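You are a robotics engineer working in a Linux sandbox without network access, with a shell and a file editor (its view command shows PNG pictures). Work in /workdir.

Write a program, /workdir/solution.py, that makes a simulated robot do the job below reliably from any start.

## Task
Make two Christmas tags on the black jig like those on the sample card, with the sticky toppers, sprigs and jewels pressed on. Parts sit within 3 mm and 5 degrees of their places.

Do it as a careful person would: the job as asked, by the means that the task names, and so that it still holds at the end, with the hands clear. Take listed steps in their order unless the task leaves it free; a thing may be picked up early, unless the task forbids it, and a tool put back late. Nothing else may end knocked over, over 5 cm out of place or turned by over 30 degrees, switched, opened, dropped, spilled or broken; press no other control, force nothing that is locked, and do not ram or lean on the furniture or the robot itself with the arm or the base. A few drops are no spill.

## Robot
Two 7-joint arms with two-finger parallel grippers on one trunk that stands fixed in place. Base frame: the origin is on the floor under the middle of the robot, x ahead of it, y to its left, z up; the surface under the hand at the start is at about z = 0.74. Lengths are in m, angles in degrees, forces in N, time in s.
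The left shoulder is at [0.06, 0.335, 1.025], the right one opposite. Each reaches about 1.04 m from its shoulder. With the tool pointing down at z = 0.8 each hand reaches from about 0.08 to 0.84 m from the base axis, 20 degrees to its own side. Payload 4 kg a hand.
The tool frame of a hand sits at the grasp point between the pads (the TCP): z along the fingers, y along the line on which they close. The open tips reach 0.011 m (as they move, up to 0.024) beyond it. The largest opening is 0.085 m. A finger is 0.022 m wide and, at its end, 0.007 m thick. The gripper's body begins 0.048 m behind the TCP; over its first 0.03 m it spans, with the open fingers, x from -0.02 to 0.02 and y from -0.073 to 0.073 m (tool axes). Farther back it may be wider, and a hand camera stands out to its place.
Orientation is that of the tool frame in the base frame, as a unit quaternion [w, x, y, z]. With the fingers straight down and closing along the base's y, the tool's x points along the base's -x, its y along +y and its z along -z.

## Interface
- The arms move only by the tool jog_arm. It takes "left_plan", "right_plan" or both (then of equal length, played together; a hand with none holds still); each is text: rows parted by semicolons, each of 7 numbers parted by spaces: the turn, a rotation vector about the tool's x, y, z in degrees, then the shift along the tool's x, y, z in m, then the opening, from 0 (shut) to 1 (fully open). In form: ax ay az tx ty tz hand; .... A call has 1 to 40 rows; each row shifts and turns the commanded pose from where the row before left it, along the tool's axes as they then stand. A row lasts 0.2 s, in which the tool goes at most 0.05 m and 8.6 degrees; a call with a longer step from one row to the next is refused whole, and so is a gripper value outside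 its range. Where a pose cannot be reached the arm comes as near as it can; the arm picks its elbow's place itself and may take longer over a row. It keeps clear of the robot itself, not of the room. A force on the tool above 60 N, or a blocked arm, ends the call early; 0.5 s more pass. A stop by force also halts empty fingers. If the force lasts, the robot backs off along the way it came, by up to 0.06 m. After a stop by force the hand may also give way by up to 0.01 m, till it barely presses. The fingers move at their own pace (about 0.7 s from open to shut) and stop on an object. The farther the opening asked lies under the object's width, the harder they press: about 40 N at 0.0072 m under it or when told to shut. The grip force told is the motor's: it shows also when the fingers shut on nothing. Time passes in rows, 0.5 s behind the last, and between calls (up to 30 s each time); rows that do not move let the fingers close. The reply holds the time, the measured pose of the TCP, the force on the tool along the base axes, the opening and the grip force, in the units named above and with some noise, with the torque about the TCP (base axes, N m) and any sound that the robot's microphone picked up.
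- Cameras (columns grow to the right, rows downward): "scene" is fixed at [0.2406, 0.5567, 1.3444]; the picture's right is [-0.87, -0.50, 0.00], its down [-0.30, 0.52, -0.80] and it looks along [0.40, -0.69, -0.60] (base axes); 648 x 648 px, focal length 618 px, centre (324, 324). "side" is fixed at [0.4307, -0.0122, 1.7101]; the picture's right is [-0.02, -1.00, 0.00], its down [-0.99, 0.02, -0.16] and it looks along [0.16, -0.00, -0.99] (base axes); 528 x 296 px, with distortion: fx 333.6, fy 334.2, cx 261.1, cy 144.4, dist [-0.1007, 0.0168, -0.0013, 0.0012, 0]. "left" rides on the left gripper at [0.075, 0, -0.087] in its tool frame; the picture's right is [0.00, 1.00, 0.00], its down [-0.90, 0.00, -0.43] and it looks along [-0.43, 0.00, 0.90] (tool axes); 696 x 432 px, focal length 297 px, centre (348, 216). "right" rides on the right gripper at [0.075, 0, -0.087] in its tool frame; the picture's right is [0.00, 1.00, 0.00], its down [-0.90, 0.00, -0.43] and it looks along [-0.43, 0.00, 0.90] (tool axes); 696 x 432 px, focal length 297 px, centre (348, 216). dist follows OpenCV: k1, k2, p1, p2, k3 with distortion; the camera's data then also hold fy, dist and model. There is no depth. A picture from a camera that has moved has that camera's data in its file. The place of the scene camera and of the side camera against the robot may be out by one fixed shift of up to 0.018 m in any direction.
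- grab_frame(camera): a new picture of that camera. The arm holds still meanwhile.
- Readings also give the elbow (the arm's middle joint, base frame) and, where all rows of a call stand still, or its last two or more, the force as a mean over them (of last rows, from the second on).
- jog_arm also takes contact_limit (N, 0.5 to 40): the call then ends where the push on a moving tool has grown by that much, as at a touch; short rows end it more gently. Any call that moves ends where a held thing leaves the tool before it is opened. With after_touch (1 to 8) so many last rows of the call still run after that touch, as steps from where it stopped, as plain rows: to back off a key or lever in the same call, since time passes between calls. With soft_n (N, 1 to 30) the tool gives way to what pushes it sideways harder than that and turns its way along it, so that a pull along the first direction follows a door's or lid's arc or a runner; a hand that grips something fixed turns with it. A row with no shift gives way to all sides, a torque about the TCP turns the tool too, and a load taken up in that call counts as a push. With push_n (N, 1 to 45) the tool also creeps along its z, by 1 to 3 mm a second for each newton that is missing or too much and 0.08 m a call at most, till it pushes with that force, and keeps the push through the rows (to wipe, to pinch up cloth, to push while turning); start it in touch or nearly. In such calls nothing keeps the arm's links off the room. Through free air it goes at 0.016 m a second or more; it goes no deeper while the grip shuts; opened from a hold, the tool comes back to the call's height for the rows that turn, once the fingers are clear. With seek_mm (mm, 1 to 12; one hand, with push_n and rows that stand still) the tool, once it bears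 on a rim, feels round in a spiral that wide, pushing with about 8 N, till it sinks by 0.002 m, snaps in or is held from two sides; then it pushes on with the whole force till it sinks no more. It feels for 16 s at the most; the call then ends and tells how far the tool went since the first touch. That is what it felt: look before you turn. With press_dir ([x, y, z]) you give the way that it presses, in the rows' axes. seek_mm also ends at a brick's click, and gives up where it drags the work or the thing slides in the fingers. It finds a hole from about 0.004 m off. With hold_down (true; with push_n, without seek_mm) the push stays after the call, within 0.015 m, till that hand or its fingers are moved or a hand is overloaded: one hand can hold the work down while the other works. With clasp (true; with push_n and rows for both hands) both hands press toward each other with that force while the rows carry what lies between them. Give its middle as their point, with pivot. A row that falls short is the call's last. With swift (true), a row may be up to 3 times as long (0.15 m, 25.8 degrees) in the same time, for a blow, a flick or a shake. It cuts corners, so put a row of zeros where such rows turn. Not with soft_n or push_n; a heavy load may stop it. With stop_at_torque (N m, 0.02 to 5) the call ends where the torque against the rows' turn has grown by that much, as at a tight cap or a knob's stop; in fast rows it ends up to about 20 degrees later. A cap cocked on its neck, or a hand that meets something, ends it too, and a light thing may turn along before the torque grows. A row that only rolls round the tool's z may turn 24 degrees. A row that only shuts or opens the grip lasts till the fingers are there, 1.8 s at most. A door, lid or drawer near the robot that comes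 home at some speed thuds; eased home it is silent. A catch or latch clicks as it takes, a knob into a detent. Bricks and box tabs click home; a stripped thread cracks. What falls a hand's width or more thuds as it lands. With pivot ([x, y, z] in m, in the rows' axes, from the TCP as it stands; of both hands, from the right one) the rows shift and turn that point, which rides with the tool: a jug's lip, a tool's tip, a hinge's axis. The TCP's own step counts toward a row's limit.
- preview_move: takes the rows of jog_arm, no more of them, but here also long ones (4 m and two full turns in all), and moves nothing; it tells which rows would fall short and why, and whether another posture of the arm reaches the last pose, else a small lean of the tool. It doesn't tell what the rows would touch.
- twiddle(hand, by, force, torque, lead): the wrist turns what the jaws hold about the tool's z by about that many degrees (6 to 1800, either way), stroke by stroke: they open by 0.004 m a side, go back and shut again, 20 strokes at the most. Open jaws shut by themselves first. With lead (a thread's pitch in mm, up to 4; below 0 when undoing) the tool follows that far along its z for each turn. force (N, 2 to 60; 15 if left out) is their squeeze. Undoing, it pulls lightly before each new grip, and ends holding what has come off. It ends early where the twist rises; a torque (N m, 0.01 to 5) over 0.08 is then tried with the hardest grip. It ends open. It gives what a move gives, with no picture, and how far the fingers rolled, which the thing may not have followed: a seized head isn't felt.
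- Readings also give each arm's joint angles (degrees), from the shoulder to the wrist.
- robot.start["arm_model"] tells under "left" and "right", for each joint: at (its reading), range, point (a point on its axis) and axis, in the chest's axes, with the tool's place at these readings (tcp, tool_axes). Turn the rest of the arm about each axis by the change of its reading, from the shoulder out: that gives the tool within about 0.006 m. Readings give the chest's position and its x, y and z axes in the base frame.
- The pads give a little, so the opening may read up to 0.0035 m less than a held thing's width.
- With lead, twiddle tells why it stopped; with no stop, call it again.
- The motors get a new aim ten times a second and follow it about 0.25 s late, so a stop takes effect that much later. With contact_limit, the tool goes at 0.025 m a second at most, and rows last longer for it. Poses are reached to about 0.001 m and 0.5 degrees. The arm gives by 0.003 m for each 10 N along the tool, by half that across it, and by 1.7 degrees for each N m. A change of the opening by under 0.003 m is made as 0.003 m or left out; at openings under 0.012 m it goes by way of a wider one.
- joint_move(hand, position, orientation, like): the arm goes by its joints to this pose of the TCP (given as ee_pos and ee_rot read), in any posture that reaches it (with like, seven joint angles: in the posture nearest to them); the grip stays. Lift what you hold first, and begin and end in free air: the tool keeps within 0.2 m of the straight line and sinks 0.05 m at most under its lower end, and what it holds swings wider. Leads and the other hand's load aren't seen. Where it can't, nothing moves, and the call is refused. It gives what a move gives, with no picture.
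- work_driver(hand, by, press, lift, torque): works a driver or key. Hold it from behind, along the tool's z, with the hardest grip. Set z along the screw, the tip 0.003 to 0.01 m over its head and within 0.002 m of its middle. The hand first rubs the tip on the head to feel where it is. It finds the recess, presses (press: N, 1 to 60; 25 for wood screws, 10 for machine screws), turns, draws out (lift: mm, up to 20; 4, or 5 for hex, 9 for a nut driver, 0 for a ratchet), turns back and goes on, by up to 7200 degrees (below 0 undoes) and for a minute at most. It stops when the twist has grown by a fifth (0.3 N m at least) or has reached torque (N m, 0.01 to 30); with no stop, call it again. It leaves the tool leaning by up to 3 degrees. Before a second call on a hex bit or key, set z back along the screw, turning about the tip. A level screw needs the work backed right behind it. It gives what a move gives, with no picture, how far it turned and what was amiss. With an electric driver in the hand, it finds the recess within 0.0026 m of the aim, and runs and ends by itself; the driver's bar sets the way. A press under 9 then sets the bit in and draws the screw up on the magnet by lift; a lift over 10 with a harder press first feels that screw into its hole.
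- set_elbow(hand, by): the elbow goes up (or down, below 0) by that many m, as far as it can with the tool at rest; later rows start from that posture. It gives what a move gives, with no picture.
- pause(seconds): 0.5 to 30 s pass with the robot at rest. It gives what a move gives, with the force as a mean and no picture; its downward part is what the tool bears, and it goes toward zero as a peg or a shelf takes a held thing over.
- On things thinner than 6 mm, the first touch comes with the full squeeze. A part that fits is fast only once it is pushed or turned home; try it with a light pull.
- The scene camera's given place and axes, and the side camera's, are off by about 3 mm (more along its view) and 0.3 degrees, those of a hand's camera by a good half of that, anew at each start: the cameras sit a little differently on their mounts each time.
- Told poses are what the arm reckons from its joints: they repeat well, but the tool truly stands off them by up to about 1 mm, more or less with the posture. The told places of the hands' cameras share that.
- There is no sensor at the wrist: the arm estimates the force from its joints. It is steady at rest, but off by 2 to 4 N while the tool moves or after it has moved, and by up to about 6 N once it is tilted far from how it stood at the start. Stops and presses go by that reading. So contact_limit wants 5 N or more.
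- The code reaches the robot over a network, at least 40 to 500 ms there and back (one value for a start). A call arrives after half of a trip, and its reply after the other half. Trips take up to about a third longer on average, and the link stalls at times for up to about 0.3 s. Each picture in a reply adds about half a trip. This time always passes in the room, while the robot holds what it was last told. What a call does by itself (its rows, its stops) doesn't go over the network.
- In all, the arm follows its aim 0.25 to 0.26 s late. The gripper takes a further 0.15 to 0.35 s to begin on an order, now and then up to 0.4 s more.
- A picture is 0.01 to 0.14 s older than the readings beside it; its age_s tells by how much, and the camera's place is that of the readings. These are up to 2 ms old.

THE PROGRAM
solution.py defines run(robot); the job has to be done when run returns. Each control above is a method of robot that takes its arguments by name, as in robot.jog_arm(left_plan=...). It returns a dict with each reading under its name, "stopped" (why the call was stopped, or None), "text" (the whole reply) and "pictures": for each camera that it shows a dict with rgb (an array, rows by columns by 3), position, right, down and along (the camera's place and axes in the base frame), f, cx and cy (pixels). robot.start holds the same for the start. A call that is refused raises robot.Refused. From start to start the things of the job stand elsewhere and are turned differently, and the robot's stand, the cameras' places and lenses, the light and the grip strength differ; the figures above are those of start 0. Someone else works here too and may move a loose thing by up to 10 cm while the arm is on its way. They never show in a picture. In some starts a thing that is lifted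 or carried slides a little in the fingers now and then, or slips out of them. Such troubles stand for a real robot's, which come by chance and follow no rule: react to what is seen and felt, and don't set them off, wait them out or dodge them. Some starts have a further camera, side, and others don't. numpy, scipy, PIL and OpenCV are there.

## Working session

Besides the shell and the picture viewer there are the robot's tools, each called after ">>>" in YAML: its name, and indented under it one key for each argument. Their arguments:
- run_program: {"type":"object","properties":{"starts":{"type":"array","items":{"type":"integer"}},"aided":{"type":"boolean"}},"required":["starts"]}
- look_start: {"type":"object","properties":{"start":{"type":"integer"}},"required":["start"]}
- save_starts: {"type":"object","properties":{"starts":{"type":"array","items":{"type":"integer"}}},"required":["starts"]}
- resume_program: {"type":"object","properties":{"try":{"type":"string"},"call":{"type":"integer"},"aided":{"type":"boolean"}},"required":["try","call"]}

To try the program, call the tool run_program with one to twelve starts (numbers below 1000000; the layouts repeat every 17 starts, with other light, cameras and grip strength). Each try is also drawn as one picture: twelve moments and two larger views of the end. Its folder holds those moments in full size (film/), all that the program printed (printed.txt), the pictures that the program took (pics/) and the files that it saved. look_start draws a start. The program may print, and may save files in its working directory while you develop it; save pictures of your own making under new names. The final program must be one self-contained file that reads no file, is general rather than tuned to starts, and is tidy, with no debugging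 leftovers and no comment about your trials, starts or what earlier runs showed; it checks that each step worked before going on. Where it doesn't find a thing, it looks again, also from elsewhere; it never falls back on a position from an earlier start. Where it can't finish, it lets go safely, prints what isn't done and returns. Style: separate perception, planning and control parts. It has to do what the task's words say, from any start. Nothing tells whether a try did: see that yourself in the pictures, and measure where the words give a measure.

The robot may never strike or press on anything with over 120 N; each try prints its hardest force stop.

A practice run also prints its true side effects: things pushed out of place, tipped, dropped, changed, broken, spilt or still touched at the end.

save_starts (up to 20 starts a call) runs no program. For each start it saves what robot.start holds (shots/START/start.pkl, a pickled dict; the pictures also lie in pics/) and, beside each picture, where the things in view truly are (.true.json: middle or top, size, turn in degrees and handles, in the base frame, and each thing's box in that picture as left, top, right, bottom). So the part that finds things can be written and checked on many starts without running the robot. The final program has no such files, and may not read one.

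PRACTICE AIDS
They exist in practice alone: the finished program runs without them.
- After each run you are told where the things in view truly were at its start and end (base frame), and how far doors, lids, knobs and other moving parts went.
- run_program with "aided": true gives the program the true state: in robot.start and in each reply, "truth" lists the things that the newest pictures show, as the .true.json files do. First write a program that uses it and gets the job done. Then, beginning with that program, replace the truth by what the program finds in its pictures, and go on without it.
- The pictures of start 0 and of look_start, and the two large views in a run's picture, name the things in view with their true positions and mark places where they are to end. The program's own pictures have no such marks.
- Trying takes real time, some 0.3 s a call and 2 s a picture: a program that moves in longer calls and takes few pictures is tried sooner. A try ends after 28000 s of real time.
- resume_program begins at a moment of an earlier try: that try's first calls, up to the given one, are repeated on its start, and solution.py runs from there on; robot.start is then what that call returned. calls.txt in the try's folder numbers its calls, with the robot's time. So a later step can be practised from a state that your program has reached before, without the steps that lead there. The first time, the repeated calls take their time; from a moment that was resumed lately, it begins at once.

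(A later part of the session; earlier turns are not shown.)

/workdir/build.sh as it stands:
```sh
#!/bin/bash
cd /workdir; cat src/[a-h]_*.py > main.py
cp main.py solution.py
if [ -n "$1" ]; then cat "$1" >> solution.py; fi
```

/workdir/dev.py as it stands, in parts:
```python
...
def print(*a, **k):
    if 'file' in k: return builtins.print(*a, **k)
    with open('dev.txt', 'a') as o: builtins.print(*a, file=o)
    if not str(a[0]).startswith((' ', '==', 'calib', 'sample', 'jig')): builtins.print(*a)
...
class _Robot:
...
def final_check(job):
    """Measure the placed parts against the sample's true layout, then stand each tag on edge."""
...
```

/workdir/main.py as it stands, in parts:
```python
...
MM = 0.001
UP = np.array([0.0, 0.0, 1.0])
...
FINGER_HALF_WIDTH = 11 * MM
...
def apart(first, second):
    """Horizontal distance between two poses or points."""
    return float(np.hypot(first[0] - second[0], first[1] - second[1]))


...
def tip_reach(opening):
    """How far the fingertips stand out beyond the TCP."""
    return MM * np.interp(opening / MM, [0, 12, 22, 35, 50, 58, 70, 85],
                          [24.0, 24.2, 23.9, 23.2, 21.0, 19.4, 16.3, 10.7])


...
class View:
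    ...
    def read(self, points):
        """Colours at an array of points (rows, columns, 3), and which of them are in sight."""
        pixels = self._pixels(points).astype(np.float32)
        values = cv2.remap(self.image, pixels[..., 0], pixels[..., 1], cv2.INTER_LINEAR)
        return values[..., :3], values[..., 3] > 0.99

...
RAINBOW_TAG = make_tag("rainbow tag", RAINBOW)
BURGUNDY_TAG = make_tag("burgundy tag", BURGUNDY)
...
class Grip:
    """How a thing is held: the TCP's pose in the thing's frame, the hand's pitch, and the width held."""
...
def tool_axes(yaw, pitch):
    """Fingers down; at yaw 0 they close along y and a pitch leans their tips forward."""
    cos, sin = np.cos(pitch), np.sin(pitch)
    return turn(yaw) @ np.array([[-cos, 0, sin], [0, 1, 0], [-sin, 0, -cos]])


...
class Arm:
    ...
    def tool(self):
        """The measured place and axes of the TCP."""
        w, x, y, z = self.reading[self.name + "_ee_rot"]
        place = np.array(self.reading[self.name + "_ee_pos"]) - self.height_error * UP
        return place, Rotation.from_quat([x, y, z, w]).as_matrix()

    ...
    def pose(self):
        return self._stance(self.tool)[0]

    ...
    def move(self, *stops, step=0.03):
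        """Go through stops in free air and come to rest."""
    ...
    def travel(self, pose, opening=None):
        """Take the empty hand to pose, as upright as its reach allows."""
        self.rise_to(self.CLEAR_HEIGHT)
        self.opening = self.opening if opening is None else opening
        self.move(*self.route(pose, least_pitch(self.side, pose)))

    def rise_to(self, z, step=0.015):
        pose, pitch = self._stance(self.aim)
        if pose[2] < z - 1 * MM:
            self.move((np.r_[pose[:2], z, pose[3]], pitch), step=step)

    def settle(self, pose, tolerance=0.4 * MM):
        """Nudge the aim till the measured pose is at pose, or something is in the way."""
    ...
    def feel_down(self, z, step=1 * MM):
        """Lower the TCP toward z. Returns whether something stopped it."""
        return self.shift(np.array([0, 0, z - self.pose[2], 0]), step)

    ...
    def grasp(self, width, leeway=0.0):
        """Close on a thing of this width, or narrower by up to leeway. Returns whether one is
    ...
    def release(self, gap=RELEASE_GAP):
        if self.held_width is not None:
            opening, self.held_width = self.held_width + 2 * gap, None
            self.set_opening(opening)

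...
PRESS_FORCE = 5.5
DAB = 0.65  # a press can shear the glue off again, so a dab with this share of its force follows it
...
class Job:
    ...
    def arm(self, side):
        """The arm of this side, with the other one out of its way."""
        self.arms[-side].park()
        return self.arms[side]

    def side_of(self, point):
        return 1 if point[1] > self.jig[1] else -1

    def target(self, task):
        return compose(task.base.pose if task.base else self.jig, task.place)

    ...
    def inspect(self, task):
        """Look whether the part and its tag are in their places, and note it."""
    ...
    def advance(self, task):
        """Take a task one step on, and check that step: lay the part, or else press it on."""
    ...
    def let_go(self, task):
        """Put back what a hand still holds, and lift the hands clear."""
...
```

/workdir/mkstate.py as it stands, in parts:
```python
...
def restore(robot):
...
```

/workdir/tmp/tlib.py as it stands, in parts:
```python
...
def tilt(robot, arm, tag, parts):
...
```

```bash
cd /workdir && awk '$1>=424 && $1<=470' runs/083_start36/log.txt | cut -c1-170; sed -n 183,206p runs/083_start36/dev.txt | cut -c1-170; echo; awk '$1>=363 && $1<=392' runs/083_start34/log.txt | cut -c1-170
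```

```text
424 682.7 left 17 - [24.0, 430.0, -175.0] [0.4218, 0.3805, 1.0007] F [-0.1, -1.0, 0.6] w 0.0851 0.1 
425 684.8 right 1 - [0.0, 0.0, 0.0] [0.4203, -0.3811, 0.9989] F [-2.0, 0.5, 0.5] w 0.0 13.9 
426 687.9 right 12 - [-54.3, 257.5, 178.2] [0.5439, -0.1354, 0.8217] F [-0.8, 0.0, 0.5] w 0.0101 0.1 
428 689.7 right 5 - [-0.2, 0.2, 30.5] [0.5432, -0.1352, 0.7919] F [-0.5, 1.0, 0.5] w 0.0101 0.0 
429 690.8 right 2 G [-0.8, -1.3, 2.8] [0.5443, -0.1368, 0.7893] F [-1.3, 0.7, 0.1] w 0.0101 0.1 
430 691.6 right 1 G [-0.1, 0.4, 0.1] [0.5446, -0.1357, 0.7891] F [-1.2, 1.1, 0.1] w 0.0101 0.1 
431 692.4 right 1 G [0.3, -0.3, -0.0] [0.5443, -0.1369, 0.7891] F [-1.3, 1.0, 0.6] w 0.0101 0.0 
432 693.2 right 1 G [-0.1, 0.4, -0.0] [0.5444, -0.1367, 0.7892] F [-1.2, 0.8, 0.7] w 0.0101 0.1 
433 695.1 right 6 - [1.1, -0.2, 6.5] [0.5435, -0.1363, 0.7846] F [-0.2, 0.5, 4.8] w 0.0112 1.9 
434 696.3 right 3 - [0.3, -0.0, 1.0] [0.5434, -0.1364, 0.7842] F [0.0, 0.4, 5.5] w 0.0112 3.1 
436 701.4 right 21 - [-1.4, 0.2, -9.5] [0.5445, -0.1367, 0.7906] F [-1.5, 0.2, 0.7] w 0.0101 0.0 
438 703.3 right 5 - [0.8, 0.8, -31.4] [0.5435, -0.1361, 0.8224] F [-0.7, 0.1, -0.6] w 0.0101 0.1 
440 704.6 right 2 - [0.0, 0.0, -3.2] [0.5434, -0.1365, 0.8252] F [-0.4, 0.2, 0.0] w 0.0101 0.1 
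441 706.3 right 3 - [-47.4, 0.3, 0.0] [0.5899, -0.1262, 0.8248] F [-2.0, -0.5, 0.4] w 0.0848 0.0 
443 710.0 right 13 - [20.3, -17.8, 0.0] [0.5594, -0.1263, 0.825] F [-0.1, -0.8, 0.4] w 0.0848 0.0 
445 712.2 right 1 - [0.0, 0.0, 0.0] [0.5594, -0.1265, 0.8251] F [-0.2, -0.9, 0.4] w 0.0 18.6 
446 715.9 right 15 - [-16.0, 41.6, 3.2] [0.6055, -0.1022, 0.8223] F [-0.2, -0.3, -0.1] w 0.0101 0.0 
448 717.7 right 5 - [0.0, -0.3, 30.5] [0.605, -0.1027, 0.7923] F [0.3, 0.0, -0.2] w 0.0101 0.0 
449 718.7 right 2 G [-1.3, -0.8, 3.2] [0.6065, -0.103, 0.7892] F [-0.4, -0.4, 0.4] w 0.0101 0.1 
450 720.6 right 6 - [1.1, -0.2, 6.5] [0.6065, -0.1031, 0.7848] F [-1.2, 0.9, 3.5] w 0.0108 0.8 
451 722.0 right 4 - [0.5, -0.1, 1.7] [0.6064, -0.1032, 0.7842] F [-1.2, 0.7, 5.3] w 0.0112 2.0 
453 726.5 right 18 - [-1.6, 0.2, -10.2] [0.6065, -0.103, 0.7909] F [0.4, 0.2, 0.1] w 0.0101 0.1 
455 728.4 right 5 - [1.3, 0.8, -31.7] [0.6046, -0.1024, 0.8224] F [-1.6, 0.3, 0.8] w 0.0101 0.0 
457 729.6 right 2 - [0.0, 0.0, -3.2] [0.6059, -0.1028, 0.8257] F [-1.4, -0.1, 1.1] w 0.0101 0.0 
458 731.4 right 3 - [-12.0, -10.9, 0.0] [0.6194, -0.1108, 0.8257] F [-1.6, 0.1, 0.3] w 0.0851 0.0 
460 733.6 right 1 - [0.0, 0.0, 0.0] [0.6194, -0.1108, 0.8258] F [-1.6, 0.2, 0.3] w 0.0 18.5 
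461 735.0 right 4 - [85.0, 7.6, 3.2] [0.5336, -0.1111, 0.8223] F [-0.8, -0.6, 1.3] w 0.0101 0.0 
463 736.9 right 5 - [0.6, 0.1, 30.5] [0.5326, -0.1113, 0.7914] F [-2.0, 0.7, 0.5] w 0.0101 0.1 
464 737.9 right 2 G [-1.5, -0.5, 2.3] [0.5342, -0.1115, 0.7894] F [-2.0, 0.7, 0.5] w 0.0101 0.1 
465 739.8 right 6 - [1.1, -0.2, 6.7] [0.5339, -0.1119, 0.7849] F [0.0, 0.7, 3.7] w 0.0104 0.6 
466 741.2 right 4 - [0.5, -0.1, 1.7] [0.5338, -0.1118, 0.7841] F [0.4, 0.8, 5.4] w 0.0112 2.3 
468 746.3 right 21 - [-1.5, 0.3, -10.1] [0.535, -0.1114, 0.7917] F [-0.9, 0.9, 0.1] w 0.0101 0.0 
470 748.2 right 5 - [1.5, 0.5, -31.0] [0.5328, -0.1114, 0.8224] F [-0.1, 0.2, -0.6] w 0.0101 0.1 
== gold jewel on the burgundy tag PRESS 0 (546.4 -135.5 758.0 -0.3) t 678.2 cpu 114 call 423
      track v111 gold jewel rel (0.1 0.3 0.0 0.0) abs (546.7 -135.6 758.0 -0.3) q 1.00 TRUE 546 -135 z758 yaw 1 tilt 0
   press F [ 1.2 -0.4  4.8] calls 2 dz -2.4 (543.4 -136.4 784.4 14.6) pitch -0 w 11.2 call 434
    followed v113 0.12,0.00 TRUE 547 -136 z758 yaw 0 tilt 0
      track v114 gold jewel rel (0.7 -1.6 0.0 0.0) abs (547.4 -137.2 758.0 -0.3) q 1.00 TRUE 547 -136 z758 yaw 0 tilt 0
      track v115 burgundy tag rel (-0.8 -0.6 0.0 -0.6) abs (574.5 -118.8 756.0 -0.4) q 0.90 freez 0.0 TRUE 575 -118 z756 yaw 0 tilt 0
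      track v115 gold jewel rel (1.6 -1.6 0.0 0.0) abs (547.3 -137.3 758.0 -0.4) q 1.00 TRUE 547 -136 z758 yaw 0 tilt 0
      track v116 burgundy tag rel (-1.2 -0.5 0.0 -0.6) abs (574.1 -118.7 756.0 -0.4) q 0.95 freez 0.0 TRUE 575 -118 z756 yaw 0 tilt 0
      track v116 gold jewel rel (1.1 -2.5 0.0 0.0) abs (546.5 -138.1 758.0 -0.4) q 1.00 TRUE 547 -136 z758 yaw 0 tilt 0
== gold jewel on the burgundy tag PRESS 0 (605.5 -104.7 758.0 -0.4) t 710.0 cpu 115 call 444
      track v117 gold jewel rel (0.1 -0.3 0.0 0.0) abs (606.5 -103.1 758.0 0.1) q 1.00 TRUE 606 -102 z758 yaw 1 tilt 0
   press F [-0.8  1.1  4.9] calls 2 dz -2.4 (606.4 -103.2 784.4 15.4) pitch -0 w 11.2 call 451
    followed v119 0.12,0.12 TRUE 606 -102 z758 yaw 1 tilt 0
      track v120 gold jewel rel (-0.2 0.2 0.0 0.0) abs (606.3 -102.9 758.0 0.1) q 1.00 TRUE 606 -102 z758 yaw 1 tilt 0
      track v121 burgundy tag rel (-0.7 -0.1 0.0 -0.4) abs (574.7 -118.4 756.0 -0.3) q 0.96 freez -0.2 TRUE 575 -118 z756 yaw 0 tilt 0
      track v121 gold jewel rel (0.5 1.3 0.0 0.0) abs (606.5 -103.0 758.0 -0.3) q 0.94 TRUE 606 -102 z758 yaw 1 tilt 0
== gold jewel on the burgundy tag PRESS 0 (534.0 -112.1 758.0 -0.3) t 731.4 cpu 115 call 459
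      track v122 gold jewel rel (-0.6 -0.1 0.0 0.0) abs (534.2 -111.4 758.0 0.1) q 1.00 TRUE 534 -111 z758 yaw 1 tilt 0
   press F [2.4 0.1 4.9] calls 2 dz -2.5 (533.8 -111.8 784.3 15.3) pitch -0 w 11.2 call 466
    followed v124 0.00,-0.12 TRUE 534 -111 z758 yaw 0 tilt 0
      track v125 gold jewel rel (-0.5 -0.3 0.0 0.0) abs (533.7 -111.7 758.0 0.1) q 1.00 TRUE 534 -111 z758 yaw 0 tilt 0
      track v126 burgundy tag rel (-1.3 -1.5 0.0 -0.9) abs (574.1 -119.7 756.0 -0.7) q 0.90 freez -0.4 TRUE 575 -119 z756 yaw 0 tilt 0
      track v126 gold jewel rel (-0.1 1.4 0.0 0.0) abs (533.4 -111.7 758.0 -0.7) q 1.00 TRUE 534 -111 z758 yaw 0 tilt 0
== gold topper on the burgundy tag PRESS 0 (569.8 -119.4 758.0 -1.9) t 751.2 cpu 116 call 474

363 643.1 left 16 - [40.2, 383.1, -175.0] [0.4174, 0.3794, 0.9997] F [0.8, -0.9, 0.4] w 0.0852 0.1 
364 644.2 left 2 - [-2.4, -1.2, -0.5] [0.4202, 0.3802, 0.9998] F [-0.1, -1.6, -1.5] w 0.0852 0.2 
365 646.0 right 1 - [0.0, 0.0, 0.0] [0.4203, -0.3807, 1.0005] F [-0.1, -0.7, -2.6] w 0.0 20.3 
366 649.5 right 14 - [-78.2, 291.4, 178.2] [0.5457, -0.0856, 0.821] F [0.5, -1.3, -1.5] w 0.01 0.0 
368 651.6 right 5 - [-0.7, -0.1, 30.5] [0.5465, -0.085, 0.7917] F [-0.1, -0.9, -1.1] w 0.01 0.1 
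369 652.7 right 2 G [-0.2, 0.1, 2.7] [0.5468, -0.0853, 0.7894] F [0.1, -1.3, -0.8] w 0.01 0.0 
370 654.6 right 6 - [1.1, 0.0, 6.8] [0.5461, -0.0855, 0.7852] F [-1.2, 0.2, 3.3] w 0.0108 0.8 
371 656.0 right 3 - [0.3, 0.0, 1.0] [0.546, -0.0854, 0.7849] F [-0.6, -0.4, 4.9] w 0.0112 1.8 
373 661.3 right 21 - [-1.4, -0.0, -9.5] [0.5462, -0.0853, 0.791] F [0.9, 0.5, -2.1] w 0.01 0.0 
375 663.4 right 5 - [0.2, -0.1, -31.5] [0.5462, -0.0853, 0.8223] F [0.2, -1.0, -2.6] w 0.01 0.1 
377 664.9 right 2 - [0.0, 0.0, -3.2] [0.5461, -0.0855, 0.8254] F [1.1, -1.2, -2.1] w 0.01 0.1 
378 666.6 right 5 - [-43.6, -5.7, 0.0] [0.5897, -0.0768, 0.8251] F [-0.7, -1.4, -1.5] w 0.0852 0.1 
380 669.1 right 1 - [0.0, 0.0, 0.0] [0.5898, -0.0769, 0.8253] F [-0.7, -1.4, -1.5] w 0.0 21.0 
381 670.5 right 3 - [-17.1, 22.2, 3.2] [0.6056, -0.0536, 0.8224] F [1.0, -0.2, -0.2] w 0.01 0.0 
383 672.5 right 5 - [1.2, 0.0, 30.5] [0.6043, -0.054, 0.7915] F [-1.1, 0.9, -2.1] w 0.01 0.2 
384 673.7 right 2 G [-0.6, 0.3, 2.5] [0.6048, -0.0528, 0.7891] F [-0.6, -0.4, -1.9] w 0.01 0.1 
385 674.6 right 1 G [0.1, -0.5, 0.1] [0.6044, -0.0541, 0.789] F [-0.2, -0.3, -1.2] w 0.01 0.0 
386 675.5 right 1 G [-0.4, 0.3, -0.0] [0.6048, -0.0529, 0.7892] F [-0.3, -0.3, -1.8] w 0.01 0.1 
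387 676.4 right 1 G [0.1, -0.4, 0.1] [0.6053, -0.0545, 0.7889] F [0.4, -0.3, -2.2] w 0.01 0.0 
388 678.4 right 6 - [1.1, -0.2, 6.3] [0.6048, -0.0539, 0.7853] F [-0.8, 1.7, 1.9] w 0.0103 1.1 
389 679.7 right 3 - [0.3, -0.1, 1.0] [0.6047, -0.0539, 0.7852] F [0.2, 1.5, 2.0] w 0.0103 0.9 
391 685.0 right 21 - [-1.4, 0.3, -9.5] [0.6046, -0.0541, 0.7914] F [0.1, -1.6, -2.9] w 0.01 0.1 
```

```bash
cd /workdir && cat tmp/clingstat.py; ./py tmp/clingstat.py 2>&1 | tail -40; ls tmp | tr '\n' ' '
```

```text
import glob,re,sys,collections
lo=int(sys.argv[1])
tot=collections.Counter(); rows=[]
for f in sorted(glob.glob('/workdir/runs/*/dev.txt')):
    r=f.split('/')[-2]
    if int(r[:3])<lo: continue
    blocks=open(f).read().split('\n== ')
    for b in blocks[1:]:
        h=b.split('\n')[0]
        if 'PRESS' not in h: continue
        name=h.split(' on ')[0]
        n=len(re.findall('press F',b))
        if n==0: continue
        tot[name]+=1
        if n>1 or 'CLING' in b:
            fol=re.findall(r'followed v\d+ (\S+) ?(?:TRUE \S+ \S+ z(\d+) yaw \S+ tilt (\d+))?',b)
            rows.append((r,name,n,' '.join('%s/%s/%s'%x for x in fol)))
print(tot)
for r in rows: print(*r)
Traceback (most recent call last):
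  File "/workdir/tmp/clingstat.py", line 2, in <module>
    lo=int(sys.argv[1])
           ~~~~~~~~^^^
IndexError: list index out of range
b1.py b10.py b11.py b12.py b13.py b14.py b15.py b2.py b3.py b4.py b5.py b6.py b7.py b8.py b9.py blib.py c1.py c2.py c3.py c4.pkl c4.py c5.py c6.py c7.py c8.py c9.py clingstat.py dev_nopress.py devdrop.py drop.py drops.pkl e1.py e2.py e3.py e4.py e5.py e6.py e60.py e61.py e62.py e7.py e70.py e71.py e72.py e73.py e74.py e75.py e76.py e77.py e80.py e81.py e82.py e83.py e84.py ed.py fallen_jewels.pkl fitdraw.py flib.py g1.py h1.py h2.py jewel_views.pkl jex.pkl jigm.py l1.py m.png m2.png o.png p3.py pads.pkl parts.py plan.py plan2.py plib.py prof.py qlib.py r1.py r2.py s1.py s10.py s2.py s3.py s4.py s5.py s6.py s7.py s8.py s9.py savelib.py silver_rows.pkl sj.py solution_fallback1.py src_v1 src_v10 src_v11 src_v2 src_v3 src_v4 src_v5 src_v6 src_v7 src_v8 src_v9 stat33.py t1.py t2.py t3.py t4.py tagb.png tagr.png tidy1.py tidy2.py tilt.py tlib.py u1.py u2.py u3.py u4.py unused.py v11.pkl views11.pkl x1.py x10.py x11.py x12.py x13.py x14.py x15.py x16.py x17.py x18.py x19.py x2.py x20.py x21.py x22.py x23.py x24.py x25.py x26.py x27.py x28.py x29.py x3.py x30.py x31.py x32.py x33.py x34.py x35.py x36.py x37.py x38.py x39.py x4.py x40.py x41.py x42.py x43.py x44.py x5.py x50.py x51.py x6.py x60.py x61.py x62.py x7.py x8.py x9.py xlib.py 
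```

```bash
cd /workdir && cat > tmp/jstat.py <<'EOF'
import glob,re,collections
# per run: jewel presses (first press in block): width, dz, cling; and BONDS results
byrun=collections.OrderedDict()
for f in sorted(glob.glob('/workdir/runs/*/dev.txt')):
    r=f.split('/')[-2]; txt=open(f).read()
    d=byrun.setdefault(r[:3],dict(n=0,cl=0,w=[],ok=0,lost=0,ook=0,olost=0,on=0,ocl=0,F=[]))
    for b in txt.split('\n== ')[1:]:
        h=b.split('\n')[0]
        m=re.findall(r'press F \[(.*?)\].*? w (\S+)',b)
        if not m: continue
        if 'jewel' in h.split(' on ')[0]:
            d['n']+=1; d['cl']+=len(m)>1 or 'CLING' in b; d['w'].append(float(m[0][1])); d['F'].append(float(m[0][0].split()[2]))
        else:
            d['on']+=1; d['ocl']+=len(m)>1 or 'CLING' in b
    for l in re.findall(r'BONDS tilt.*',txt):
        for k,v in re.findall(r'(gold j|silver|gold t|white |fir sp|berry ) (ok|LOST)',l):
            j='' if k in('gold j','silver') else 'o'
            d[j+('ok' if v=='ok' else 'lost')]+=1
import numpy as np
for r,d in byrun.items():
    if d['n'] or d['ok']: print(r,'jewel presses',d['n'],'cling',d['cl'],'w %.1f'%np.median(d['w'] or [0]),'F %.1f'%np.median(d['F'] or [0]),'bond ok',d['ok'],'lost',d['lost'],'| other presses',d['on'],'cling',d['ocl'],'ok',d['ook'],'lost',d['olost'])
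EOF
./py tmp/jstat.py; grep -n "CROWN_OPENING =" tmp/src_v*/d_planning.py
```

```text
041 jewel presses 16 cling 1 w 9.7 F 6.4 bond ok 14 lost 1 | other presses 14 cling 0 ok 12 lost 1
054 jewel presses 37 cling 2 w 10.8 F 5.0 bond ok 31 lost 0 | other presses 38 cling 3 ok 32 lost 0
065 jewel presses 5 cling 1 w 10.6 F 5.1 bond ok 3 lost 1 | other presses 10 cling 4 ok 5 lost 0
078 jewel presses 33 cling 4 w 10.6 F 5.1 bond ok 20 lost 0 | other presses 32 cling 3 ok 23 lost 0
080 jewel presses 10 cling 0 w 10.5 F 5.0 bond ok 0 lost 0 | other presses 42 cling 2 ok 0 lost 0
081 jewel presses 0 cling 0 w 0.0 F 0.0 bond ok 3 lost 0 | other presses 0 cling 0 ok 0 lost 1
082 jewel presses 2 cling 0 w 10.5 F 5.0 bond ok 1 lost 0 | other presses 4 cling 0 ok 3 lost 0
083 jewel presses 58 cling 3 w 10.8 F 5.2 bond ok 35 lost 2 | other presses 53 cling 5 ok 39 lost 0
tmp/src_v10/d_planning.py:48:CROWN_OPENING = 10.1 * MM  # of the fingers that press on the steep slopes of a jewel
tmp/src_v11/d_planning.py:48:CROWN_OPENING = 10.1 * MM  # of the fingers that press on the steep slopes of a jewel
tmp/src_v5/d_planning.py:44:CROWN_OPENING = 9 * MM     # of the fingers that press on the slopes of a jewel
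tmp/src_v6/d_planning.py:44:CROWN_OPENING = 10.1 * MM  # of the fingers that press on the steep slopes of a jewel
tmp/src_v7/d_planning.py:44:CROWN_OPENING = 10.1 * MM  # of the fingers that press on the steep slopes of a jewel
tmp/src_v8/d_planning.py:48:CROWN_OPENING = 10.1 * MM  # of the fingers that press on the steep slopes of a jewel
tmp/src_v9/d_planning.py:48:CROWN_OPENING = 10.1 * MM  # of the fingers that press on the steep slopes of a jewel
```

```bash
cd /workdir && cat > tmp/x70.py <<'EOF'
def run(robot):
    global CROWN_OPENING, DAB, PRESS_FORCE, make_touch
    job = restore(_Robot(robot))
    V = VARIANT
    CROWN_OPENING = V.get('open', 10.1) * MM; DAB = V.get('dab', .65); PRESS_FORCE = V.get('force', 5.5)
    if V.get('open') == 0:
        def make_touch(shape, yaw, shift, pitch):
            edge = np.sign(pitch) * FINGER_HALF_WIDTH
            return Grip(np.r_[shape.height * UP - tool_axes(yaw, pitch) @ [edge, 0, tip_reach(0)], yaw], pitch, 0)
    tag = [t for t in job.tasks if t.part.shape is BURGUNDY_TAG][0]
    job.tasks = [t for t in job.tasks if t is tag or t.base is tag]
    for task in job.tasks:
        task.laid = True; task.left_at = task.pose = job.target(task)
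    job.prepare = lambda: None
    for task in iter(job.next_task, None):
        try: job.advance(task)
        except Trouble as e: print(task, e); task.failures += 1; job.let_go(task)
    final_check(job)
EOF
cat > tmp/mk70.sh <<'EOF'
#!/bin/bash
cd /workdir; ./build.sh; (cat main.py dev.py; ./py mkstate.py ${2:-083_start36}; echo "VARIANT = dict($1)"; cat tmp/x70.py) > solution.py
EOF
chmod +x tmp/mk70.sh; tmp/mk70.sh ""; tail -3 solution.py; sed -n 420,426p runs/083_start36/calls.txt | cut -c1-100
```

```text
        try: job.advance(task)
        except Trouble as e: print(task, e); task.failures += 1; job.let_go(task)
    final_check(job)
420 673.2 s grab_frame
421 674.5 s jog_arm
422 678.2 s jog_arm
423 678.3 s grab_frame
424 682.7 s jog_arm
425 684.8 s jog_arm
426 687.9 s jog_arm
```

>>> resume_program:
  try: "083_start36"
  call: 424
  aided: true

```text
start 36: the program ran to its end; ended at 906 s after 149 calls; force stops 0; side effects: none; picture: runs/084_start36/film.png
truly, at the start (base frame, m): thick rainbow tag middle [0.664, 0.131, 0.763], turned -98.0 degrees; white joy topper middle [0.511, 0.12, 0.765], turned -98.0 degrees; fir sprig middle [0.688, 0.055, 0.765], turned -98.0 degrees; berry sprig middle [0.633, 0.062, 0.765], turned -98.0 degrees; silver jewel middle [0.579, 0.07, 0.765], turned -98.0 degrees; thick burgundy tag middle [0.717, -0.294, 0.763], turned -89.0 degrees; gold joy topper middle [0.567, -0.263, 0.765], turned -89.0 degrees; gold jewel middle [0.751, -0.221, 0.765], turned -89.0 degrees; gold jewel middle [0.696, -0.222, 0.765], turned -89.0 degrees; gold jewel middle [0.641, -0.222, 0.765], turned -89.0 degrees; burgundy trimmings board middle [0.652, -0.262, 0.751], turned -89.0 degrees; letter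 s block middle [0.545, -0.39, 0.752], turned -85.0 degrees; letter x block middle [0.625, -0.39, 0.752], turned -93.0 degrees; letter r block middle [0.545, -0.455, 0.752], turned -88.0 degrees; letter e block middle [0.705, -0.39, 0.752], turned -95.0 degrees; red wedge middle [0.625, -0.455, 0.75], turned -90.0 degrees
truly, at the end (base frame, m): thick rainbow tag middle [0.574, -0.031, 0.757], turned -90.0 degrees; white joy topper middle [0.57, -0.032, 0.76], turned -90.0 degrees; fir sprig middle [0.605, -0.029, 0.76], turned -82.0 degrees; berry sprig middle [0.534, -0.023, 0.761], turned -89.0 degrees; silver jewel middle [0.543, -0.05, 0.761], turned 15.0 degrees; thick burgundy tag middle [0.401, -0.149, 0.741], turned -90.0 degrees; gold joy topper middle [0.398, -0.149, 0.744], turned -90.0 degrees; gold jewel middle [0.433, -0.134, 0.745], turned -48.0 degrees; gold jewel middle [0.372, -0.166, 0.745], turned -90.0 degrees; gold jewel middle [0.36, -0.142, 0.745], turned -90.0 degrees; letter s block middle [0.545, -0.39, 0.752], turned -85.0 degrees; letter r block middle [0.545, -0.455, 0.752], turned -88.0 degrees; red album page middle [0.559, 0.28, 0.757], turned -90.0 degrees; letter x block middle [0.625, -0.39, 0.752], turned -93.0 degrees; album back middle [0.605, 0.46, 0.751], turned -90.0 degrees; red wedge middle [0.625, -0.455, 0.75], turned -90.0 degrees
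gold jewel on the burgundy tag nothing was felt under the fingers
board (650.8 -265.1 740.0 0.7)
FINAL thick burgundy tag z [0.756, 0.758] gold j 1.2/1, gold j 1.2, gold j 1.2, gold j 1.3
BONDS tilt 80 gold t ok, gold j ok, gold j ok, gold j ok
```

```bash
cd /workdir; grep -n "==\|press F\|BONDS\|FINAL\|followed\|felt\|inspect" runs/084_start36/dev.txt | cut -c1-160; head -30 runs/084_start36/log.txt | cut -c1-150
```

```text
1:== gold jewel on the burgundy tag PRESS 0 (546.6 -135.4 758.0 0.1) t 682.7 cpu 2 call 0
3:   press F [ 1. -1.  5.] calls 2 dz -2.3 (543.4 -136.6 784.5 14.8) pitch -0 w 11.2 call 7
4:    followed v3 0.00,-0.12 TRUE 546 -135 z758 yaw 0 tilt 0
8:== gold jewel on the burgundy tag PRESS 0 (605.8 -105.0 758.0 0.0) t 704.1 cpu 3 call 15
10:gold jewel on the burgundy tag nothing was felt under the fingers
11:== gold jewel on the burgundy tag PRESS 1 (605.8 -105.0 758.0 0.0) t 720.8 cpu 3 call 26
16:   inspect False call 30
30:== gold jewel on the burgundy tag PRESS 0 (545.6 -135.4 758.0 -0.3) t 783.5 cpu 14 call 67
32:   press F [0.3 1.  4.4] calls 1 dz -1.9 (543.3 -135.9 784.9 15.3) pitch -0 w 11.2 call 76
33:    followed v19 0.00,-0.12 TRUE 545 -134 z758 yaw 0 tilt 0
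37:== gold jewel on the burgundy tag PRESS 1 (604.9 -104.6 758.0 -0.1) t 803.8 cpu 14 call 84
41:   press F [1.1 0.6 4.2] calls 1 dz -1.5 (605.7 -104.2 785.3 14.6) pitch -0 w 10.8 call 92
42:    followed v25 0.00,0.00 TRUE 606 -104 z758 yaw 42 tilt 0
46:== gold jewel on the burgundy tag PRESS 0 (533.7 -113.6 758.0 0.1) t 823.6 cpu 15 call 100
48:   press F [1.1 0.2 4.2] calls 2 dz -2.2 (533.0 -113.3 784.6 15.1) pitch -0 w 11.2 call 107
49:    followed v30 0.00,0.00 TRUE 534 -112 z758 yaw 0 tilt 0
55:== gold topper on the burgundy tag PRESS 0 (569.4 -119.2 758.0 -1.1) t 850.0 cpu 16 call 119
57:   press F [ 0.9 -0.1  4.8] calls 1 dz -0.9 (570.0 -118.8 786.5 -0.3) pitch -0 w 0.0 call 125
58:    followed v37 0.12,0.12 TRUE 571 -119 z758 yaw 0 tilt 0
62:FINAL thick burgundy tag z [0.756, 0.758] gold j 1.2/1, gold j 1.2, gold j 1.2, gold j 1.3
64:BONDS tilt 80 gold t ok, gold j ok, gold j ok, gold j ok
1 684.8 right 1 - [0.0, 0.0, 0.0] [0.4204, -0.3811, 0.999] F [-2.0, 0.5, 0.5] w 0.0 13.7 
2 687.9 right 12 - [-55.4, 258.3, 177.3] [0.5448, -0.1372, 0.8215] F [-0.5, -0.1, 0.8] w 0.0101 0.2 
4 689.8 right 5 - [0.2, 0.1, 30.5] [0.5439, -0.1368, 0.791] F [-0.3, 0.6, 0.4] w 0.0101 0.1 
5 690.8 right 2 G [-0.3, 0.7, 1.9] [0.5441, -0.136, 0.7889] F [-0.8, 0.0, 0.8] w 0.0101 0.0 
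6 692.6 right 6 - [1.1, -0.1, 6.2] [0.5438, -0.1362, 0.7852] F [0.0, -0.7, 4.0] w 0.0104 1.0 
7 694.1 right 4 - [0.5, -0.1, 1.7] [0.5434, -0.1366, 0.7843] F [0.2, -1.0, 5.8] w 0.0112 2.4 
9 699.1 right 21 - [-1.6, 0.2, -10.1] [0.5442, -0.1362, 0.7913] F [-1.8, 0.1, -0.4] w 0.0101 0.1 
11 701.1 right 5 - [0.3, -0.7, -30.1] [0.5439, -0.1375, 0.8213] F [-0.9, 0.2, 0.4] w 0.0101 0.1 
13 702.4 right 2 - [0.0, 0.0, -3.2] [0.5439, -0.1373, 0.8248] F [-1.3, 0.1, 0.0] w 0.0101 0.1 
14 704.1 right 3 - [-47.8, -0.2, 0.0] [0.5908, -0.1279, 0.8246] F [-1.0, -0.2, 0.4] w 0.0848 0.0 
16 706.5 right 1 - [0.0, 0.0, 0.0] [0.5908, -0.1279, 0.8248] F [-1.0, -0.3, 0.3] w 0.0 18.8 
17 707.8 right 3 - [-14.0, 23.8, 3.2] [0.6062, -0.1047, 0.8214] F [-0.9, -1.0, 0.1] w 0.0101 0.0 
19 709.7 right 5 - [0.6, 0.2, 30.5] [0.6059, -0.1049, 0.7915] F [-1.8, -0.4, 1.0] w 0.0101 0.1 
20 710.7 right 2 G [0.2, 1.4, 2.4] [0.6066, -0.1033, 0.7889] F [-1.1, 0.1, 1.3] w 0.0101 0.2 
21 711.5 right 1 G [0.4, -0.2, -0.2] [0.6065, -0.1034, 0.789] F [-1.1, -0.1, 1.3] w 0.0101 0.1 
22 713.4 right 6 - [0.9, -0.7, 6.3] [0.6055, -0.1032, 0.785] F [-0.1, -0.1, 5.4] w 0.0108 1.4 
23 714.6 right 3 - [0.2, -0.2, 1.0] [0.6055, -0.1032, 0.785] F [-0.1, -0.2, 5.3] w 0.0108 1.4 
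24 716.3 right 3 - [0.2, -0.2, 1.1] [0.6054, -0.103, 0.7837] F [0.2, -0.3, 4.9] w 0.0115 17.9 
25 719.6 right 13 - [-1.3, 1.0, -16.1] [0.6062, -0.1033, 0.7961] F [-1.0, -1.0, 0.8] w 0.0115 18.1 
26 720.8 right 3 - [0.0, 0.0, -28.3] [0.6066, -0.1032, 0.8245] F [0.4, 0.4, 0.6] w 0.0115 17.4 
27 722.5 right 3 - [-16.3, -6.3, 0.0] [0.6215, -0.1131, 0.8241] F [-0.6, -0.3, 0.3] w 0.0851 0.0 
29 726.1 right 13 - [20.3, -17.8, 0.0] [0.591, -0.1126, 0.8244] F [-0.4, -0.2, -0.1] w 0.0851 0.1 
31 729.7 right 13 - [-4.2, 15.4, -25.0] [0.6069, -0.1048, 0.849] F [-1.1, -0.7, 0.9] w 0.0851 0.0 
33 733.9 right 14 - [-49.5, -48.0, 35.0] [0.6132, -0.1817, 0.8142] F [-1.4, 0.1, 0.2] w 0.0851 0.1 
35 735.1 right 2 - [0.0, 0.0, -10.0] [0.6134, -0.1808, 0.8244] F [-0.9, -0.3, 0.8] w 0.0851 0.0 
36 736.8 right 5 - [70.0, 0.0, 10.0] [0.6133, -0.1112, 0.814] F [-1.6, 0.6, 0.2] w 0.0851 0.1 
38 738.0 right 2 - [0.0, 0.0, -10.0] [0.6133, -0.1113, 0.8249] F [-1.5, 0.0, 0.1] w 0.0851 0.0 
39 741.5 right 14 - [0.0, 0.0, 10.0] [0.6131, -0.1115, 0.8144] F [-0.7, -1.8, -0.3] w 0.0851 0.1 
41 743.0 right 2 - [0.0, 0.0, -10.0] [0.6134, -0.1116, 0.8248] F [-0.5, -1.2, 0.1] w 0.0851 0.1 
42 745.2 right 8 - [11.8, -155.5, -135.0] [0.5955, -0.2662, 0.9598] F [-1.4, -0.3, 0.3] w 0.0851 0.0 
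```

```bash
cd /workdir && cat > tmp/x70.py <<'EOF'
def tilt_test(job, task):
    robot = job.robot._r; side = job.side_of(task.pose); arm = job.arm(side); pose = task.pose
    KEYS = ('joy', 'jewel', 'sprig')
    def state():
        ts = robot.grab_frame(camera=arm.name)['truth']
        tag = min((t for t in ts if 'thick' in t['name']), key=lambda t: np.linalg.norm(np.array(t['centre']) - arm.tool[0]))
        return tag, [t for t in ts if any(k in t['name'] for k in KEYS) and np.linalg.norm(np.array(t['centre']) - tag['centre']) < .05]
    tcp = np.r_[pose[:2], .756 - .005 + tip_reach(.058), pose[3]]
    arm.travel(tcp + [0, 0, .04, 0], .066); tag, before = state()
    arm.feel_down(tcp[2], step=.003); arm.settle(tcp, .0007); arm.grasp(.058); at = arm.pose
    local = lambda t: (np.array(t['centre']) - arm.tool[0]) @ arm.tool[1]
    mine = [k for k in job.tasks if k.base is task and k.pose is not None]
    was = [local(min(before, key=lambda t: apart(t['centre'], k.pose))) - local(tag) for k in mine]
    arm.move((tcp + [0, 0, .02, 0], 0), step=.004)
    arm.move((np.array([.55, 0, .9, 0]), 0), (np.array([.50, side * .05, .9, 0]), np.radians(70)), step=.03)
    arm.reading = robot.pause(seconds=.5); tag, after = state()
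    res = [(k, any(np.linalg.norm(local(t) - local(tag) - w) < .004 for t in after)) for k, w in zip(mine, was)]
    print('BONDS tilt', tag['tilt'], ', '.join('%s %s' % (k.part.shape.name[:6], 'ok' if ok else 'LOST') for k, ok in res))
    arm.move((np.array([.55, 0, .9, 0]), 0), (at + [0, 0, .02, 0], 0), step=.03); arm.settle(at + [0, 0, .009, 0]); arm.feel_down(at[2] - .002); arm.release(); arm.rise_to(.82)
    job.tasks = [t for t in job.tasks if (t, False) not in res]
def run(robot):
    global CROWN_OPENING, DAB, PRESS_FORCE, make_touch
    job = restore(_Robot(robot))
    V = VARIANT
    CROWN_OPENING = V.get('open', 10.1) * MM; DAB = V.get('dab', .65); PRESS_FORCE = V.get('force', 5.5)
    if V.get('open') == 0:
        def make_touch(shape, yaw, shift, pitch):
            edge = np.sign(pitch) * FINGER_HALF_WIDTH
            return Grip(np.r_[shape.height * UP - tool_axes(yaw, pitch) @ [edge, 0, tip_reach(0)], yaw], pitch, 0)
    tag = [t for t in job.tasks if t.part.shape is (RAINBOW_TAG if V.get('rainbow') else BURGUNDY_TAG)][0]
    job.tasks = [t for t in job.tasks if t is tag or t.base is tag]
    for task in job.tasks:
        task.laid = True; task.left_at = task.pose = job.target(task)
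    for cycle in range(V.get('cycles', 1)):
        for task in job.tasks:
            task.failures = 0
            if isinstance(task.part.shape, Jewel): task.pressed = False
        for task in iter(job.next_task, None):
            try: job.advance(task)
            except Trouble as e: print(task, e); task.failures += 1; job.let_go(task)
        try: tilt_test(job, tag)
        except Trouble as e: print('test broke off', e); return
        if not job.inspect(tag): tag.failures = 1
EOF
tmp/mk70.sh "open=0,cycles=10"
```

```text
(no output)
```

>>> resume_program:
  try: "083_start36"
  call: 424
  aided: true

```text
start 36: the program ran to its end; ended at 1951 s after 917 calls; force stops 0; side effects: none; picture: runs/085_start36/film.png
truly, at the start (base frame, m): thick rainbow tag middle [0.664, 0.131, 0.763], turned -98.0 degrees; white joy topper middle [0.511, 0.12, 0.765], turned -98.0 degrees; fir sprig middle [0.688, 0.055, 0.765], turned -98.0 degrees; berry sprig middle [0.633, 0.062, 0.765], turned -98.0 degrees; silver jewel middle [0.579, 0.07, 0.765], turned -98.0 degrees; thick burgundy tag middle [0.717, -0.294, 0.763], turned -89.0 degrees; gold joy topper middle [0.567, -0.263, 0.765], turned -89.0 degrees; gold jewel middle [0.751, -0.221, 0.765], turned -89.0 degrees; gold jewel middle [0.696, -0.222, 0.765], turned -89.0 degrees; gold jewel middle [0.641, -0.222, 0.765], turned -89.0 degrees; burgundy trimmings board middle [0.652, -0.262, 0.751], turned -89.0 degrees; letter s block middle [0.545, -0.39, 0.752], turned -85.0 degrees; letter x block middle [0.625, -0.39, 0.752], turned -93.0 degrees; letter r block middle [0.545, -0.455, 0.752], turned -88.0 degrees; letter e block middle [0.705, -0.39, 0.752], turned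 -95.0 degrees; red wedge middle [0.625, -0.455, 0.75], turned -90.0 degrees
truly, at the end (base frame, m): thick rainbow tag middle [0.574, -0.031, 0.757], turned -90.0 degrees; white joy topper middle [0.57, -0.032, 0.76], turned -90.0 degrees; fir sprig middle [0.605, -0.029, 0.76], turned -82.0 degrees; berry sprig middle [0.534, -0.023, 0.761], turned -89.0 degrees; silver jewel middle [0.543, -0.05, 0.761], turned 15.0 degrees; thick burgundy tag middle [0.575, -0.118, 0.757], turned -90.0 degrees; gold joy topper middle [0.571, -0.118, 0.76], turned -90.0 degrees; gold jewel middle [0.606, -0.103, 0.761], turned -89.0 degrees; gold jewel middle [0.546, -0.136, 0.761], turned -90.0 degrees; gold jewel middle [0.534, -0.112, 0.761], turned -80.0 degrees; sample card middle [0.735, -0.075, 0.745], turned -90.0 degrees; burgundy trimmings board middle [0.652, -0.264, 0.751], turned -89.0 degrees; rainbow trimmings board middle [0.595, 0.108, 0.751], turned -99.0 degrees; letter x block middle [0.625, -0.39, 0.752], turned -93.0 degrees; letter s block middle [0.545, -0.39, 0.752], turned -85.0 degrees; red album page middle [0.559, 0.28, 0.757], turned -90.0 degrees
BONDS tilt 70 gold t ok, gold j ok, gold j ok, gold j ok
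gold jewel CLING followed v42 -0.25,0.88 TRUE 534 -113 z762 yaw 1 tilt 3
gold jewel CLING followed v44 -0.25,0.00 TRUE 534 -113 z761 yaw 2 tilt 15
gold jewel CLING followed v47 -0.25,0.00 TRUE 532 -114 z759 yaw 3 tilt 24
gold jewel CLING followed v50 -0.25,1.00 TRUE 533 -113 z762 yaw 0 tilt 3
gold jewel on the burgundy tag it clung to the fingers
BONDS tilt 70 gold t ok, gold j ok, gold j ok, gold j ok
BONDS tilt 70 gold t ok, gold j ok, gold j ok, gold j ok
gold jewel CLING followed v114 -0.25,0.88 TRUE 533 -113 z762 yaw 0 tilt 3
gold jewel CLING followed v116 -0.25,0.75 TRUE 533 -112 z762 yaw 0 tilt 4
gold jewel CLING followed v118 -0.25,0.50 TRUE 533 -112 z762 yaw 0 tilt 3
gold jewel on the burgundy tag it clung to the fingers
BONDS tilt 70 gold t ok, gold j ok, gold j ok, gold j ok
BONDS tilt 70 gold t ok, gold j ok, gold j ok, gold j ok
BONDS tilt 70 gold t ok, gold j ok, gold j ok, gold j ok
BONDS tilt 70 gold t ok, gold j ok, gold j ok, gold j ok
BONDS tilt 70 gold t ok, gold j ok, gold j ok, gold j ok
BONDS tilt 70 gold t ok, gold j ok, gold j ok, gold j ok
BONDS tilt 70 gold t ok, gold j ok, gold j ok, gold j ok
```

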